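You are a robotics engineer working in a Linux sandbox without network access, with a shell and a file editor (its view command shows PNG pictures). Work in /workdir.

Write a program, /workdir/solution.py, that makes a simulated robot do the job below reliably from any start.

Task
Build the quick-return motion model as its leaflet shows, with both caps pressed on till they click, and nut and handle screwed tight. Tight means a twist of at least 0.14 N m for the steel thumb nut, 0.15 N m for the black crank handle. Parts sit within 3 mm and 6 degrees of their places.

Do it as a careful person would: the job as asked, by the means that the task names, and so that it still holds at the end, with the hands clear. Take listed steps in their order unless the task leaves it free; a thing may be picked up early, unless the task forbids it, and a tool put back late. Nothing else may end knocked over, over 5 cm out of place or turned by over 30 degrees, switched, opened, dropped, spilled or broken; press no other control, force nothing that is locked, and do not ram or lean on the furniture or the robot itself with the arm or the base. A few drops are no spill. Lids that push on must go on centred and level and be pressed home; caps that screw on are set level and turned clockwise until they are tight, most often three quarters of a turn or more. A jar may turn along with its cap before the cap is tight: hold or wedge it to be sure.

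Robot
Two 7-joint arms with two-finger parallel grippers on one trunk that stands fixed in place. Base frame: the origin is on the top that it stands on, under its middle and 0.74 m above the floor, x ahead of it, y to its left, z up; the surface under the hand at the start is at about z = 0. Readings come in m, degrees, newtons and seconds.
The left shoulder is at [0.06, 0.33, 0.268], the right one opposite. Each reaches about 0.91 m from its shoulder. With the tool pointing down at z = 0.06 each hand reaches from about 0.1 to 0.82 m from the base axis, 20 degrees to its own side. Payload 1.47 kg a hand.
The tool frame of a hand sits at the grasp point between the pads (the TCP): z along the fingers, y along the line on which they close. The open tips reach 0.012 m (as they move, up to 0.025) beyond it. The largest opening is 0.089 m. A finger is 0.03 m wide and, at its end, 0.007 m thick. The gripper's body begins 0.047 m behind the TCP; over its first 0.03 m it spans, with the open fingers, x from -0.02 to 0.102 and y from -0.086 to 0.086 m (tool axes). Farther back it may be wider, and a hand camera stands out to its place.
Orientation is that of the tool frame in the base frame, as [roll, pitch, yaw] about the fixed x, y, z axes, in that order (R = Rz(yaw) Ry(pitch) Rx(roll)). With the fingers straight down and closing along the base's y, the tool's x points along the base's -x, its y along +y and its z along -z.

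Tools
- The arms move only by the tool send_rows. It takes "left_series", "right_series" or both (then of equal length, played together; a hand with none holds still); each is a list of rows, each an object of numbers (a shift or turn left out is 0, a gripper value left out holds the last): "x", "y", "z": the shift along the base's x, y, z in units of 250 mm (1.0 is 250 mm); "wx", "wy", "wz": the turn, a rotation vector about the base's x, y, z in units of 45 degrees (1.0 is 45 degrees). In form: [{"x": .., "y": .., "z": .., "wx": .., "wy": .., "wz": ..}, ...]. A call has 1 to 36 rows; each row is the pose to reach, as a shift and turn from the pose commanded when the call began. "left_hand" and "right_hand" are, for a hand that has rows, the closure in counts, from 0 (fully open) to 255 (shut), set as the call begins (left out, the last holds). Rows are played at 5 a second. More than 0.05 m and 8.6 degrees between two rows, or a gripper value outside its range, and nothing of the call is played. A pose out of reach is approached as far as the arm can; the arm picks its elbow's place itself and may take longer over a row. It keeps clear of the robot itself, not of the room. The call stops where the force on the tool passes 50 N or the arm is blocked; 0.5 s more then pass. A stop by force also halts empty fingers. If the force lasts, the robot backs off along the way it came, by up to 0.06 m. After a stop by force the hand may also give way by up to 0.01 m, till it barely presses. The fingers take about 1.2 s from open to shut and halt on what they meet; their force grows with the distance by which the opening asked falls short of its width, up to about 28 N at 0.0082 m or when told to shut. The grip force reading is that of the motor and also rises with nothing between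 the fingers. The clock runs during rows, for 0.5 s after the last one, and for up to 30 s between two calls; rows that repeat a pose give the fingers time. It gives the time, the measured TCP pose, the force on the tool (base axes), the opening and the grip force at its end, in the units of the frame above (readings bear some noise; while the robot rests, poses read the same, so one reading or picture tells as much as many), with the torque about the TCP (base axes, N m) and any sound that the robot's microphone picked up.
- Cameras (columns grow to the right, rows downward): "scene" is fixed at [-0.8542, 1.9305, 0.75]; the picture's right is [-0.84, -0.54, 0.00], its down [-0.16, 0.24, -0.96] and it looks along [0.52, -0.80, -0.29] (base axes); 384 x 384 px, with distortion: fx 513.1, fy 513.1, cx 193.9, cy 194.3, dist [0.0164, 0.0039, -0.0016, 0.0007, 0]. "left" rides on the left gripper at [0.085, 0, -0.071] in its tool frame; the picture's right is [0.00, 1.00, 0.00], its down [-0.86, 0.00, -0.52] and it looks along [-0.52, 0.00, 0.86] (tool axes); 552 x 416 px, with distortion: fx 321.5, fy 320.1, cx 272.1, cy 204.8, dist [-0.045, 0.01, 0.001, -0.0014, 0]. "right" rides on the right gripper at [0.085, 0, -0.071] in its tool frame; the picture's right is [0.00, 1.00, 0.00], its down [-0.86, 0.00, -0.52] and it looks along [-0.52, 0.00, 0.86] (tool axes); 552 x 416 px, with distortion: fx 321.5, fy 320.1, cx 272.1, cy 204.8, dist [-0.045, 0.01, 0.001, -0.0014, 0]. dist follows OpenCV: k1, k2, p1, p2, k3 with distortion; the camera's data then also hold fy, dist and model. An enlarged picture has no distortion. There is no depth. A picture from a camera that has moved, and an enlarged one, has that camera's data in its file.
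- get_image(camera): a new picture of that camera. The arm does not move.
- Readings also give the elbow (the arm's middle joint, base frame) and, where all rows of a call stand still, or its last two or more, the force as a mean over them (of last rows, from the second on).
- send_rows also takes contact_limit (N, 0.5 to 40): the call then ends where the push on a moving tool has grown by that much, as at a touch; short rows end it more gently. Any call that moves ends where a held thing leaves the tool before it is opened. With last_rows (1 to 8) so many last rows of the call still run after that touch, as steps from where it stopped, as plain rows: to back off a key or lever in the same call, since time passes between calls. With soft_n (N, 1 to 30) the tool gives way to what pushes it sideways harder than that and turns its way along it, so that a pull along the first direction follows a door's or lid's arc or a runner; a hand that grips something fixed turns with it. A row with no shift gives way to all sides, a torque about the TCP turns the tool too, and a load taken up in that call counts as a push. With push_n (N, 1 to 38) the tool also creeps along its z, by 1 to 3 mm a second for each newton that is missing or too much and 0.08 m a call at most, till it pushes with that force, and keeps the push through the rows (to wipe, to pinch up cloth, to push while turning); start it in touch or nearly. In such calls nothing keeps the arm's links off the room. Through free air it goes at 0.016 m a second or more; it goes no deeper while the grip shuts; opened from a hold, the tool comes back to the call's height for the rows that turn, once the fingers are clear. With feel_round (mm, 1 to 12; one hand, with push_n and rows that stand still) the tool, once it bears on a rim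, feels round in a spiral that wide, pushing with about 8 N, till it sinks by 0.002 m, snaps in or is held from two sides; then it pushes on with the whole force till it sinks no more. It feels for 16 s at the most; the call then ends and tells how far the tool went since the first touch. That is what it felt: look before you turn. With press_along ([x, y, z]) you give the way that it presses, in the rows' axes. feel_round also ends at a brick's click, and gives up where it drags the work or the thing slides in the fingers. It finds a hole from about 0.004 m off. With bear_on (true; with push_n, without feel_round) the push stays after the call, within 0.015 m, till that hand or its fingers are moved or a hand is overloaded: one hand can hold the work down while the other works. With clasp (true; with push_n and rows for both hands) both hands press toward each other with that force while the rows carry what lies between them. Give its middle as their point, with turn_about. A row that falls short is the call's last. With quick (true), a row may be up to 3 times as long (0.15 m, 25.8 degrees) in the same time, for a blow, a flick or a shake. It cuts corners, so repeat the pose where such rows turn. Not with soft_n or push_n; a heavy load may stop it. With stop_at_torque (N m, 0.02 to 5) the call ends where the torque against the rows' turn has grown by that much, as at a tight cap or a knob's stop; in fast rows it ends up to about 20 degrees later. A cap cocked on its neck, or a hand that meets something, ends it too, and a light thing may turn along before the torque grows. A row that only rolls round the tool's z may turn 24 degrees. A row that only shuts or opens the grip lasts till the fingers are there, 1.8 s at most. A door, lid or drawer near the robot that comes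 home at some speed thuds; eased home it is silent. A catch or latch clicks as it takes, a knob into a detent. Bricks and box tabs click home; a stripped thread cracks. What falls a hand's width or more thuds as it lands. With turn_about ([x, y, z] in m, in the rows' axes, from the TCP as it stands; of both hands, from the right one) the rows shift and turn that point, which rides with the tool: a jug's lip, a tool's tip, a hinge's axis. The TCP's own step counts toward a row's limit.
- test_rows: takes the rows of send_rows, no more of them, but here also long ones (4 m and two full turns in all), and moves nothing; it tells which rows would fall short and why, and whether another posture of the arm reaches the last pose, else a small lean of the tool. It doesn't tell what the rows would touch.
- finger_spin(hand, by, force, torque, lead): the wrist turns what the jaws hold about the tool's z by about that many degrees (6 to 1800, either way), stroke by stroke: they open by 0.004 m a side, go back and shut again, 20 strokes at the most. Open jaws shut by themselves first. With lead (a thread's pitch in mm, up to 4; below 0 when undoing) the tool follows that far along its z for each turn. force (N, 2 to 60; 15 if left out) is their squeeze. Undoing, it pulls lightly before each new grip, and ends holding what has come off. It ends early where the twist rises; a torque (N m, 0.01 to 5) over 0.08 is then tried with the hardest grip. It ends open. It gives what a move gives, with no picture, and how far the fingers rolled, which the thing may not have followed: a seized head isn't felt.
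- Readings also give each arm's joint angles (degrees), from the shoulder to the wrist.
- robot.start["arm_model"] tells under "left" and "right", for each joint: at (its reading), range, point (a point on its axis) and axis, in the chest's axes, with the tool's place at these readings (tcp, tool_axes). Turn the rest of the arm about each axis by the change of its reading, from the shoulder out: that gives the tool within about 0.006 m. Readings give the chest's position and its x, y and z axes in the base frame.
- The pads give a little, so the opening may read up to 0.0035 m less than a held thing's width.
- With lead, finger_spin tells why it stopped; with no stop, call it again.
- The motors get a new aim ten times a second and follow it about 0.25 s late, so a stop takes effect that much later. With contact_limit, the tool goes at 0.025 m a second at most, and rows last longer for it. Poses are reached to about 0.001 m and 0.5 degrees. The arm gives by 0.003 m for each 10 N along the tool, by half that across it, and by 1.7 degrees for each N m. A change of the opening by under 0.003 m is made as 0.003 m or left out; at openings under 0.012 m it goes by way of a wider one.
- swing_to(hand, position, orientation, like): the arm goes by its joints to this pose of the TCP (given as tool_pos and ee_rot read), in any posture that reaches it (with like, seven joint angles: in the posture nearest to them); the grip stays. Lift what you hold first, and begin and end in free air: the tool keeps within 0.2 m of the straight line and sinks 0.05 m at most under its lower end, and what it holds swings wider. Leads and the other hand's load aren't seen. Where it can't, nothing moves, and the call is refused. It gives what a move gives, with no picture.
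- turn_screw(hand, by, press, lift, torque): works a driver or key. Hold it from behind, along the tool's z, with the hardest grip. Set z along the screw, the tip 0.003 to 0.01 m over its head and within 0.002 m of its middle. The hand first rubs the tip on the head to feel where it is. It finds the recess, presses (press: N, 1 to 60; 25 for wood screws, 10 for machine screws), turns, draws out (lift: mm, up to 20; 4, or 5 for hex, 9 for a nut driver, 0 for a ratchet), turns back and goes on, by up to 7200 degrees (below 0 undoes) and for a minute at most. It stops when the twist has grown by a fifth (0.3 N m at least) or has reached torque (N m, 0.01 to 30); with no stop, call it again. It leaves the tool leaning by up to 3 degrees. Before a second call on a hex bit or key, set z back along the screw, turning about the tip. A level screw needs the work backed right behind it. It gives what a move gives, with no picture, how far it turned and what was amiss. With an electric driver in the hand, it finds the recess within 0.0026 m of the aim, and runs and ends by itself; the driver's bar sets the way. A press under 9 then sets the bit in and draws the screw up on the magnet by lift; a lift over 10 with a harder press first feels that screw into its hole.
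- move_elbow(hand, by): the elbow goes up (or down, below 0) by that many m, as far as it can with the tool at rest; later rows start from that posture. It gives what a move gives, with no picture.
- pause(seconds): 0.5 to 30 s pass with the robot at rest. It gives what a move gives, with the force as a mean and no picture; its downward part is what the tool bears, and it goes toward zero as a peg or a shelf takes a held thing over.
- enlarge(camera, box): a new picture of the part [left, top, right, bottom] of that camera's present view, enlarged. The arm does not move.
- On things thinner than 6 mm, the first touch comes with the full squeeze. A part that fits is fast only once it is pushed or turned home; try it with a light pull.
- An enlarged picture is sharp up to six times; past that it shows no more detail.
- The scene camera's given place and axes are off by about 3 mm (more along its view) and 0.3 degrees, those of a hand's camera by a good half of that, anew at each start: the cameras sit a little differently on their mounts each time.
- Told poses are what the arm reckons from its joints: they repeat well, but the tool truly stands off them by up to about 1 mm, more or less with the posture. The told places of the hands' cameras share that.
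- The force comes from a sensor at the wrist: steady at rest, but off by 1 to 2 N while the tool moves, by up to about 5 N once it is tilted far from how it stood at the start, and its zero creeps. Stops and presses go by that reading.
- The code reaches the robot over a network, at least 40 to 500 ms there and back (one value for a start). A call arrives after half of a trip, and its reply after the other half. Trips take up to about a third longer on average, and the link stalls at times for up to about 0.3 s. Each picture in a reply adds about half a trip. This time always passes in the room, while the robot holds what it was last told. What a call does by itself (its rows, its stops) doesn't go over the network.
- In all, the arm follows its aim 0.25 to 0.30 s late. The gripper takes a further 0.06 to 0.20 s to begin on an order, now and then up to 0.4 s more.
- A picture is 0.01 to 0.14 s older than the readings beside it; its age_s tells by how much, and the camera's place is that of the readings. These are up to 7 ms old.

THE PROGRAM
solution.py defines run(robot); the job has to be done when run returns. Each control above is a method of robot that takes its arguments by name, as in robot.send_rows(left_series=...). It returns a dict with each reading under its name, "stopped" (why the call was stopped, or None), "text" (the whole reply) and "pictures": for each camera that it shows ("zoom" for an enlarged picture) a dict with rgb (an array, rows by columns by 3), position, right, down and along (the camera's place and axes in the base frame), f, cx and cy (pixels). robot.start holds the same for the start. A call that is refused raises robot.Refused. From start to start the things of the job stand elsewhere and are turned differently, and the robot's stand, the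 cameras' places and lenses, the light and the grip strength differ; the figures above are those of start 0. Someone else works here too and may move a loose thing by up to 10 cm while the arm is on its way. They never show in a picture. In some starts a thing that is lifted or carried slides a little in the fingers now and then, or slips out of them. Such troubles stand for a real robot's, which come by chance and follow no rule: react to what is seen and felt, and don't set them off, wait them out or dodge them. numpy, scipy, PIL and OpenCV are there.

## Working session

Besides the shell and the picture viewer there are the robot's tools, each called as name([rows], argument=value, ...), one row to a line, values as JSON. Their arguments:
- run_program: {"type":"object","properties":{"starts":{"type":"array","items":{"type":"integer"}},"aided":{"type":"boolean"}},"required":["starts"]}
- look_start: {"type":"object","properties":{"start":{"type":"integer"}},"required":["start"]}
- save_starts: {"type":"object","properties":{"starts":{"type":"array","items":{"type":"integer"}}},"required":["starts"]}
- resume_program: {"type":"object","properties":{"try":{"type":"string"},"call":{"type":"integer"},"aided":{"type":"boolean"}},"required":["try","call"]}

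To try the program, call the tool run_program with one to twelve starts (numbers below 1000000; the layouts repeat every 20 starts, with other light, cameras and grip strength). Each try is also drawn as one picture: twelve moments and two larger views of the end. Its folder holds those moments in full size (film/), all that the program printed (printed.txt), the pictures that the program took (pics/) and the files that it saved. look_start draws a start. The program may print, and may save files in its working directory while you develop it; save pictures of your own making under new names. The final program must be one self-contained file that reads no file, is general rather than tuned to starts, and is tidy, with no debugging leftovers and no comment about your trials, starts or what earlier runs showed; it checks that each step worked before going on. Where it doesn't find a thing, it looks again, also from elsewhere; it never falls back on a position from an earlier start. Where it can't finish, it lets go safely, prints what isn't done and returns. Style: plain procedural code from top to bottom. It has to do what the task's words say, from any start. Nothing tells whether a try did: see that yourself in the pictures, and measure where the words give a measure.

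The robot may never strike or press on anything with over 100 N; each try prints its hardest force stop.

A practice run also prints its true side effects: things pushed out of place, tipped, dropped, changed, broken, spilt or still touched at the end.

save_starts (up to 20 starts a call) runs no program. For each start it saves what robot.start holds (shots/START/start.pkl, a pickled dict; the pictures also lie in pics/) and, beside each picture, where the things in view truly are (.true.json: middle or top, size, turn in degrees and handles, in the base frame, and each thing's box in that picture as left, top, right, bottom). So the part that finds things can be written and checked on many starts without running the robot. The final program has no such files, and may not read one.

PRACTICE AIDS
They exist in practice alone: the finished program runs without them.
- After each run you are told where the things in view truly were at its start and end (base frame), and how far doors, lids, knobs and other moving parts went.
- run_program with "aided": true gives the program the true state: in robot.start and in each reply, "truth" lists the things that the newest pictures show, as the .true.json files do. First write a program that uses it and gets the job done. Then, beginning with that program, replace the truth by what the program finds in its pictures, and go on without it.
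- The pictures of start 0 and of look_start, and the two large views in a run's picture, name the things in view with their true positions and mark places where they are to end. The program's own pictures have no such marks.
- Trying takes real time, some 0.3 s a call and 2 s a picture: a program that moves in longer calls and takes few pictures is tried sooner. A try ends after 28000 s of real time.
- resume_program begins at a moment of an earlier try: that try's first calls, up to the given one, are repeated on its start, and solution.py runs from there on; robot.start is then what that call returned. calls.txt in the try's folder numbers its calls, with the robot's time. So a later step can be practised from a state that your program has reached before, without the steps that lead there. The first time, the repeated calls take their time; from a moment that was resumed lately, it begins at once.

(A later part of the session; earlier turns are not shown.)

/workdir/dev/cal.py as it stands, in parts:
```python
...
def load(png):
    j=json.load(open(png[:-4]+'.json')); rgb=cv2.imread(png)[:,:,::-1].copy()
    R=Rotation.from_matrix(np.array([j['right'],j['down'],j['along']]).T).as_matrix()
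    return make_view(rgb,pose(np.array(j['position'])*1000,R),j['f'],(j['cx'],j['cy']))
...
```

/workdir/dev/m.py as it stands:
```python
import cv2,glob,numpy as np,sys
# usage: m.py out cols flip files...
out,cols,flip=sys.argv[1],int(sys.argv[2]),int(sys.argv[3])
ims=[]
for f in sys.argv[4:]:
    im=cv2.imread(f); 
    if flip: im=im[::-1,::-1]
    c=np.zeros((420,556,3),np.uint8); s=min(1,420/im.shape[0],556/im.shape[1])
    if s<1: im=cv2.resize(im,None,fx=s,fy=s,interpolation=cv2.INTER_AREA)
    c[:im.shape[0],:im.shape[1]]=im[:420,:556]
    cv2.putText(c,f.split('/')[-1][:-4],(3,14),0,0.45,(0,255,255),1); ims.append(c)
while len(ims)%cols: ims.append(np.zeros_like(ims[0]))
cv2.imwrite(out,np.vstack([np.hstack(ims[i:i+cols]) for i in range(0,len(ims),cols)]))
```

View /workdir/v/b.png

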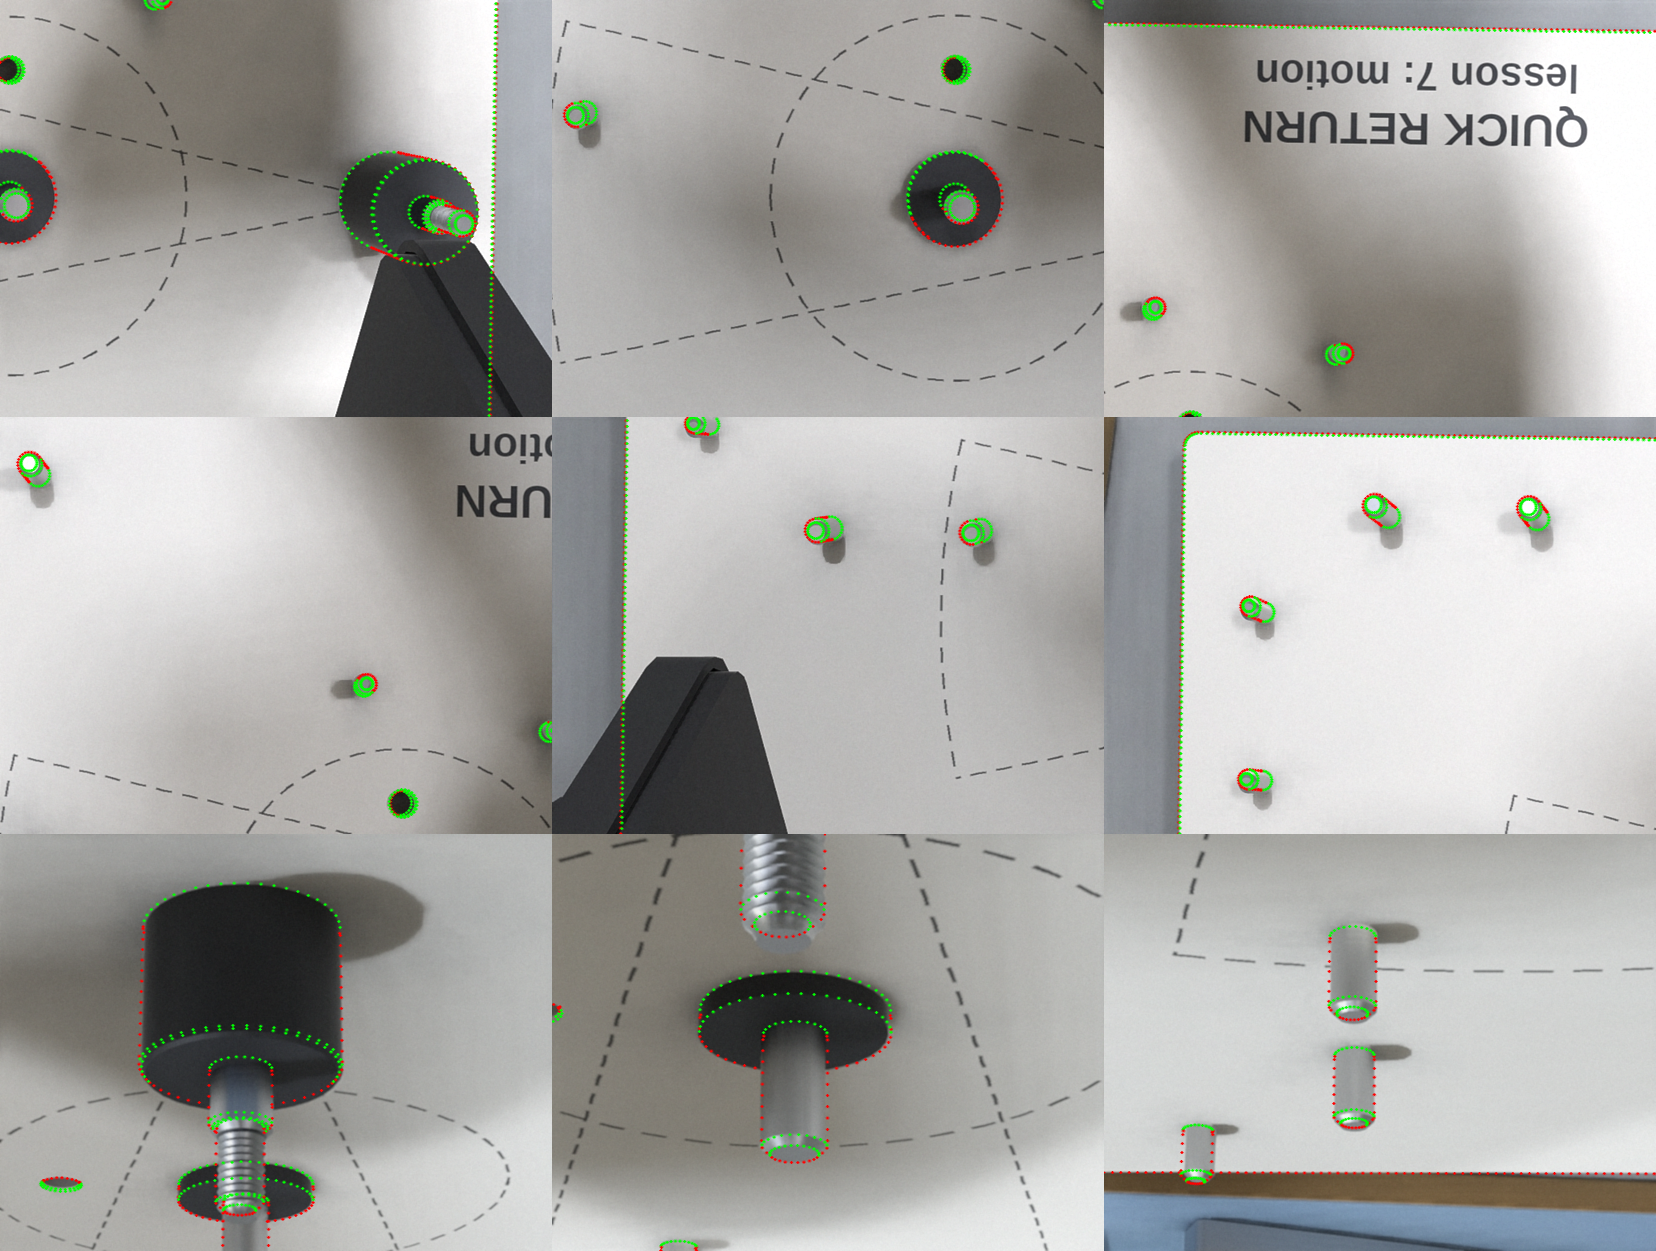

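```bash
cd /workdir && python3 -c "
import cv2,numpy as np
ims=[]
for s in range(20):
    im=cv2.imread(f'shots/{s}/pics/000_scene.png'); im=cv2.resize(im,(384,384)); cv2.putText(im,str(s),(3,20),0,0.7,(0,255,255),2); ims.append(im)
cv2.imwrite('v/a.png',np.vstack([np.hstack(ims[i:i+5]) for i in range(0,20,5)]))"
```

```text
(no output)
```

View /workdir/v/a.png

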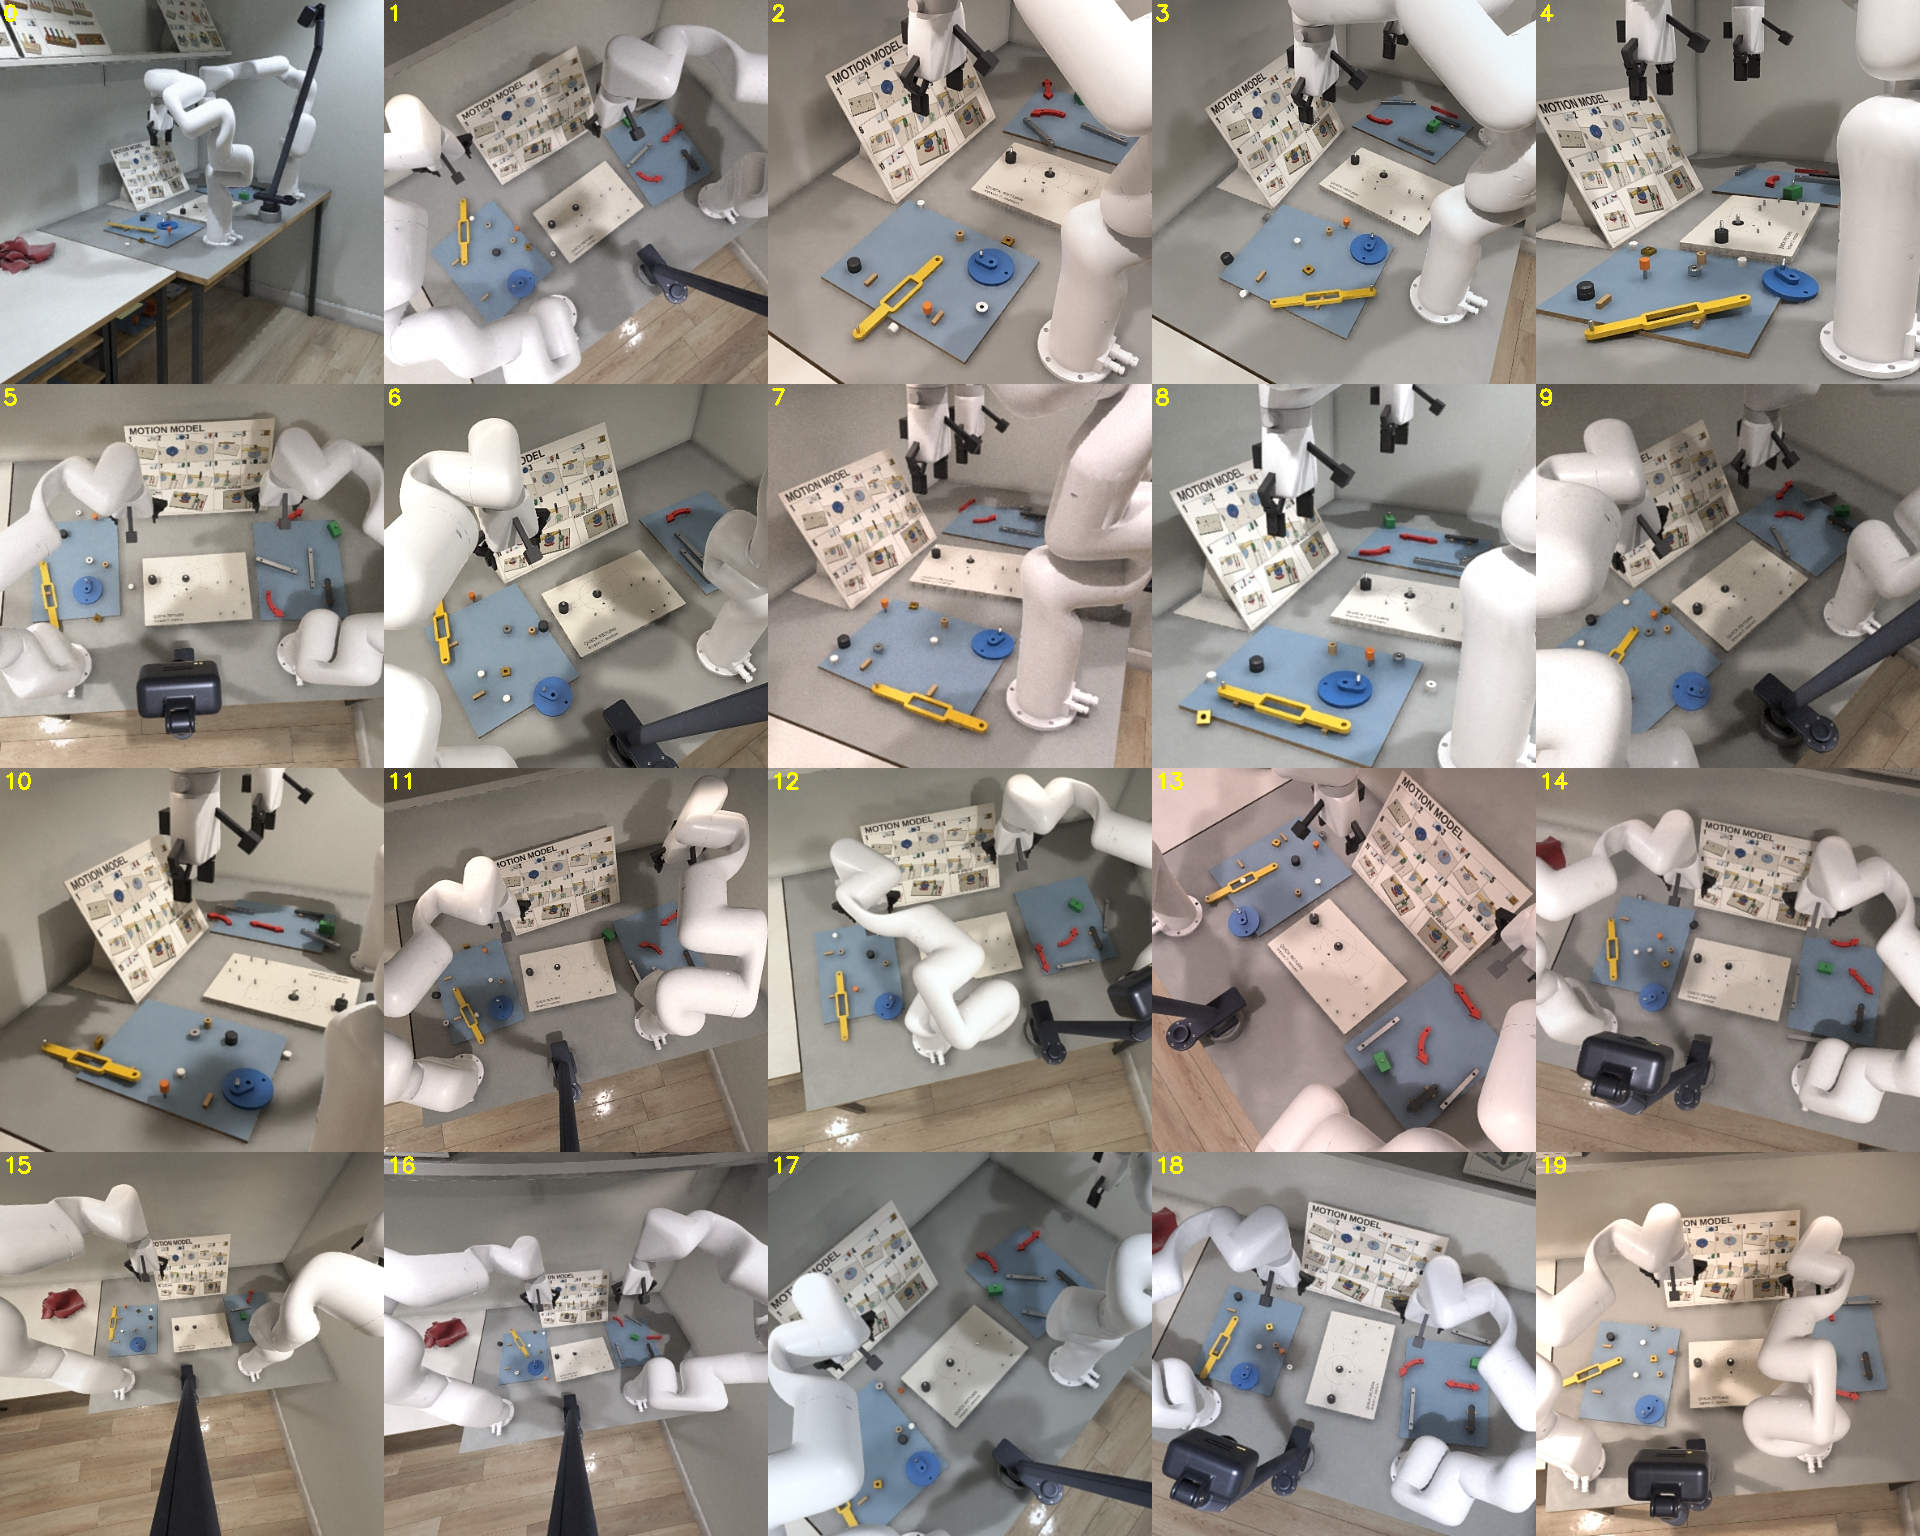

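```bash
cd /workdir && cat > dev/grid.py <<'EOF'
import cv2,numpy as np,pickle,sys
def pr(p,P):
    d=np.array(P,float)/1000-p['position']; L=np.c_[d@p['right'],d@p['down'],d@p['along']]
    ok=L[:,2]>0.05
    K=np.array([[p['f'],0,p['cx']],[0,p.get('fy',p['f']),p['cy']],[0,0,1]])
    u=cv2.projectPoints(L,np.zeros(3),np.zeros(3),K,np.array(p.get('dist',[0]*5),float))[0][:,0]
    ok&=np.hypot(L[:,0],L[:,1])<1.3*L[:,2]
    return u,ok
ims=[]
for s in [12,3,17,15,9,1]:
    st=pickle.load(open(f'shots/{s}/start.pkl','rb')); p=st['pictures']['scene']; k=1.7
    im=cv2.resize(p['rgb'][:,:,::-1],None,fx=k,fy=k,interpolation=cv2.INTER_CUBIC)
    for x in (0,200,400,600,700,800):
        for y in range(-1000,700,100):
            u,ok=pr(p,[[x,y,0]])
            if ok[0]:
                c=tuple(int(v) for v in (u[0]+.5)*k); cv2.circle(im,c,2,(0,0,255),-1)
                if y<=-400 or y==0: cv2.putText(im,f'{x//100},{y//100}',c,0,0.33,(255,0,0),1)
    cv2.putText(im,str(s),(3,20),0,0.7,(0,255,255),2); ims.append(cv2.resize(im,(653,653)))
cv2.imwrite('v/a.png',np.vstack([np.hstack(ims[i:i+3]) for i in range(0,6,3)]))
EOF
python3 dev/grid.py
```

```text
(no output)
```

View /workdir/v/a.png

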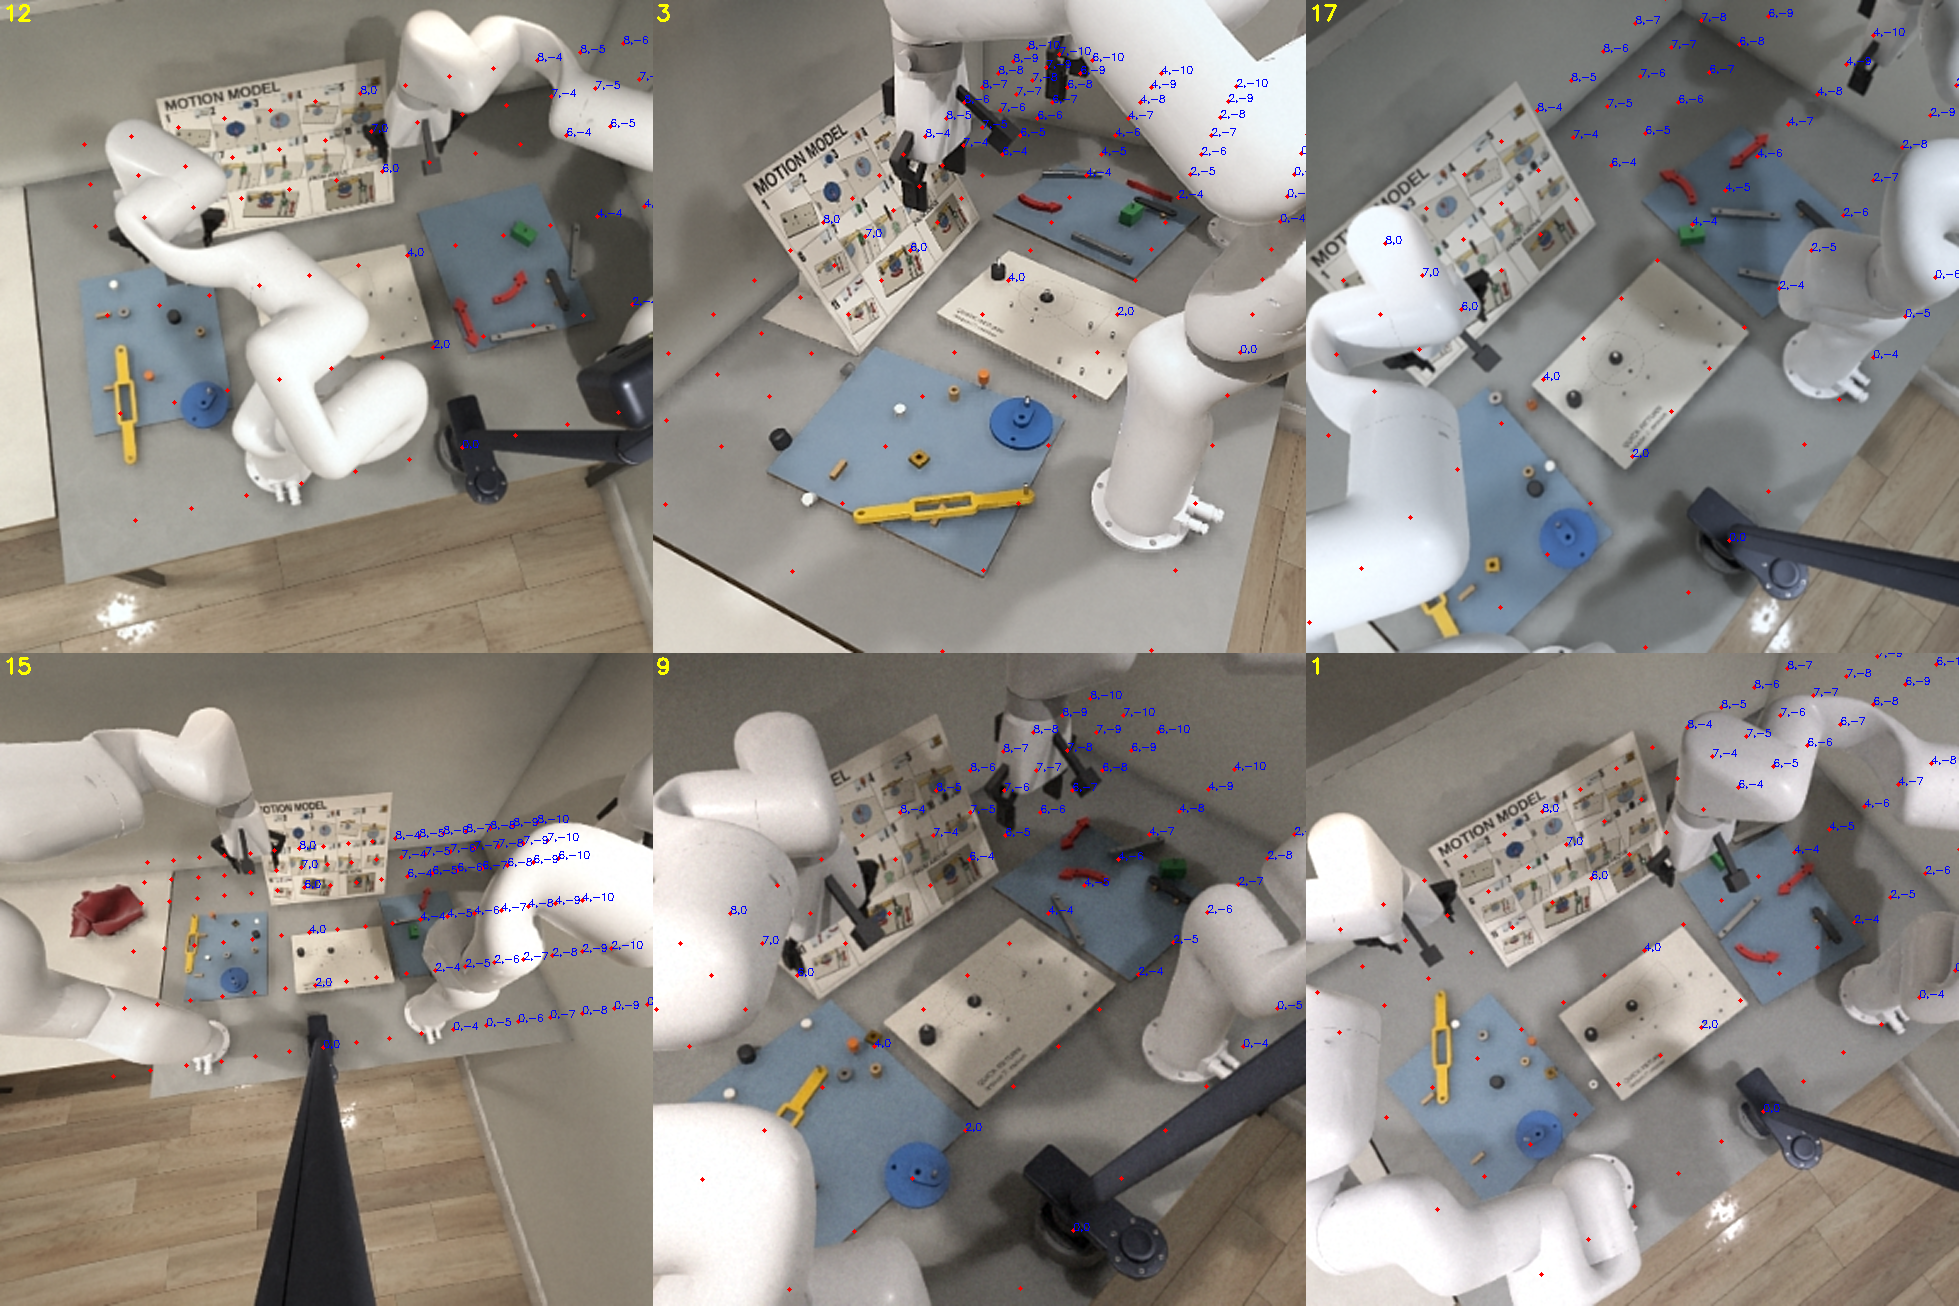

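```bash
cd /workdir && python3 -c "
import pickle,numpy as np,json
st=pickle.load(open('shots/0/start.pkl','rb'))
print(st.keys()); print(json.dumps(st['arm_model']['right'])); p=st['pictures']['left']; print({k:v for k,v in p.items() if k!='rgb'})
print(open('runs/004_start0/pics/012_zoom.json').read())
for s in (1,6,12,15,17,19):
    st=pickle.load(open(f'shots/{s}/start.pkl','rb')); print(s,st['left_joint angles'],st['right_joint angles'],st['left_ee_rot'],st['right_ee_rot'],st['right_tool_pos'])
st=pickle.load(open('shots/0/start.pkl','rb')); p=st['pictures']['scene']
def ray(u,v): return np.array(p['along'])+np.array(p['right'])*(u-p['cx'])/p['f']+np.array(p['down'])*(v-p['cy'])/p['f']
import cv2
cv2.imwrite('v/a.png',cv2.resize(p['rgb'][:130,:,::-1],None,fx=4,fy=4,interpolation=cv2.INTER_CUBIC))
"; cat runs/008_start0/calls.txt | head -40
```

```text
dict_keys(['stopped', 'text', 'time', 'left_tool_pos', 'left_ee_rot', 'left_contact_force', 'left_moment', 'left_gripper_width', 'left_finger_force', 'left_joint angles', 'left_elbow', 'right_tool_pos', 'right_ee_rot', 'right_contact_force', 'right_moment', 'right_gripper_width', 'right_finger_force', 'right_joint angles', 'right_elbow', 'chest position', 'chest axes', 'pictures', 'arm_model'])
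{"at": [46.4, -15.62, -8.41, 114.11, -2.27, 81.34, -141.35], "range": [[-175.0, 175.0], [-116.0, 118.0], [-175.0, 175.0], [-3.0, 181.0], [-175.0, 175.0], [-95.0, 178.0], [-175.0, 175.0]], "point": [[0.06, -0.33, 0.0], [0.06, -0.33, 0.0], [0.0056, -0.3871, 0.2822], [0.0457, -0.3562, 0.2962], [0.3212, -0.1399, 0.3213], [0.3212, -0.1399, 0.3213], [0.3805, -0.0924, 0.2243]], "axis": [[0.0, 0.0, 1.0], [-0.7241, 0.6897, 0.0], [-0.1857, -0.1949, 0.9631], [-0.6192, 0.7842, 0.0394], [0.7722, 0.6173, -0.1503], [-0.6244, 0.7811, 0.0002], [0.0001, 0.0004, -1.0]], "slides": [false, false, false, false, false, false, false], "tcp": [0.3806, -0.0924, 0.0745], "tool_axes": [[-1.0, 0.0002, -0.0001], [0.0002, 1.0, 0.0004], [0.0001, 0.0004, -1.0]]}
{'position': array([0.2801, 0.2843, 0.4206]), 'right': array([-1.1e-03,  1.0e+00, -1.0e-04]), 'down': array([0.8561, 0.001 , 0.5168]), 'along': array([ 5.168e-01,  5.000e-04, -8.561e-01]), 'f': 321.5, 'cx': 272.1, 'cy': 204.8, 'fy': 320.1, 'dist': array([-0.045 ,  0.01  ,  0.001 , -0.0014,  0.    ]), 'model': 'radial', 'age_s': 0.026}
{"position": [0.2895, 0.0509, 0.3198], "right": [-0.002, 1.0, -0.0017], "down": [1.0, 0.002, 0.0026], "along": [0.0026, -0.0017, -1.0], "f": 1154.1, "cx": -113.3, "cy": 51.6, "age_s": 0.05}
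1 [106.9, -35.9, -88.4, 104.0, -36.5, 79.5, -153.5] [43.5, -13.3, -4.9, 114.4, -1.1, 79.1, -140.9] [-179.9, 0.0, -180.0] [-179.9, -0.2, 179.8] [0.3838, -0.0782, 0.328]
6 [31.3, -6.5, 10.4, 114.6, 1.1, 71.8, -138.7] [-83.1, -14.6, -0.7, 125.5, -0.2, 69.1, 96.3] [179.9, 0.0, -179.9] [180.0, 0.0, 180.0] [0.1028, -0.7283, 0.2684]
12 [-50.8, -38.9, 23.6, 130.0, 14.6, 86.6, 147.0] [28.1, 9.0, 12.8, 94.5, -2.0, 76.7, -138.8] [-180.0, 0.1, 179.9] [179.9, 0.0, 180.0] [0.4628, 0.0052, 0.2995]
15 [27.1, -5.3, 2.5, 116.3, 0.2, 69.1, -150.6] [-72.6, -16.0, 16.7, 119.9, 4.7, 75.5, 122.3] [179.9, -0.1, 179.9] [180.0, 0.0, -179.9] [0.2987, -0.6517, 0.3056]
17 [28.3, 0.2, 4.7, 114.4, 0.0, 65.3, -147.0] [-62.5, -14.6, 4.2, 125.5, 1.1, 69.1, 121.2] [-179.9, 0.0, -180.0] [180.0, 0.0, -180.0] [0.2736, -0.6688, 0.2678]
19 [27.9, 6.4, 10.8, 97.8, -1.2, 76.0, -141.1] [-58.2, -36.9, 45.3, 130.9, 25.6, 78.0, 155.1] [-180.0, 0.0, -180.0] [-179.8, 0.0, -179.9] [0.4149, -0.3353, 0.2757]
1 5.1 s swing_to
2 9.4 s swing_to
3 11.8 s swing_to
4 12.7 s swing_to
5 15.0 s send_rows
6 15.1 s enlarge
7 18.3 s send_rows
8 18.5 s enlarge
9 21.5 s send_rows
10 21.7 s enlarge
11 21.9 s enlarge
12 22.2 s get_image
13 24.9 s swing_to
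14 28.2 s send_rows
15 28.4 s enlarge
16 31.4 s send_rows
17 31.6 s enlarge
18 34.6 s send_rows
19 34.8 s enlarge
20 35.0 s enlarge
21 35.3 s get_image
22 38.7 s send_rows
23 41.4 s send_rows
24 44.1 s send_rows
25 46.6 s send_rows
26 49.3 s send_rows
27 52.0 s send_rows
28 54.7 s send_rows
29 57.2 s send_rows
30 59.9 s send_rows
31 62.5 s send_rows
32 65.0 s send_rows
```

View /workdir/v/a.png

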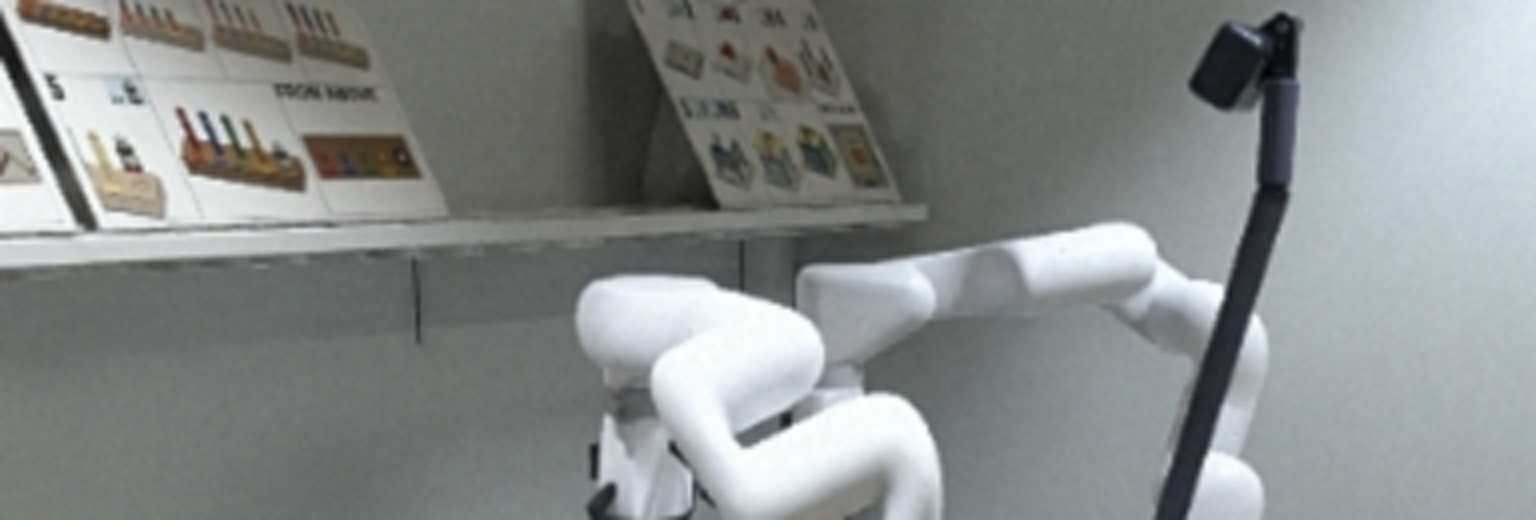

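```bash
cd /workdir && python3 -c "
import pickle,numpy as np
st=pickle.load(open('shots/0/start.pkl','rb')); p=st['pictures']['scene']
def ray(u,v): return np.array(p['along'])+np.array(p['right'])*(u-p['cx'])/p['f']+np.array(p['down'])*(v-p['cy'])/p['f']
c=np.array(p['position'])
for u,v in [(231.5,55)]:
    d=ray(u,v); print('right end',c+d*(-0.61-c[1])/d[1])
for u,v in [(104,85),(185,77),(104,66)]:
    d=ray(u,v); print('on wall',c+d*(0.74-c[0])/d[0])
for u,v in [(0,66),(100,62)]:
    d=ray(u,v); print('front',c+d*(0.5-c[0])/d[0])
# mast
for u,v in [(270,210),(268,196),(281,185),(318,47),(306,15)]:
    d=ray(u,v); print('mast',c+d*(0-c[1])/d[1])
p=pickle.load(open('shots/3/start.pkl','rb'))['pictures']['scene']; c=np.array(p['position'])
import cv2
cv2.imwrite('v/a.png',np.hstack([cv2.resize(p['rgb'][:,:,::-1],None,fx=2,fy=2,interpolation=cv2.INTER_CUBIC),cv2.resize(st['pictures']['scene']['rgb'][130:258,200:328,::-1],None,fx=6,fy=6,interpolation=cv2.INTER_CUBIC)]))
"; python3 dev/m.py v/b.png 3 0 $(ls runs/008_start0/pics/*.png | tail -n +4 | head -9)
```

```text
right end [ 0.5382801  -0.61        0.66310709]
on wall [0.74       0.19284398 0.55132346]
on wall [ 0.74       -0.45572936  0.54762831]
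on wall [0.74       0.18673398 0.63313091]
front [0.5        0.90757273 0.67006012]
front [0.5        0.46983097 0.66598872]
mast [0.00051167 0.         0.04538125]
mast [1.26717199e-02 2.22044605e-16 1.06183555e-01]
mast [-0.0439963   0.          0.16369872]
mast [-0.16353342  0.          0.71885431]
mast [-0.10884633  0.          0.83319877]
```

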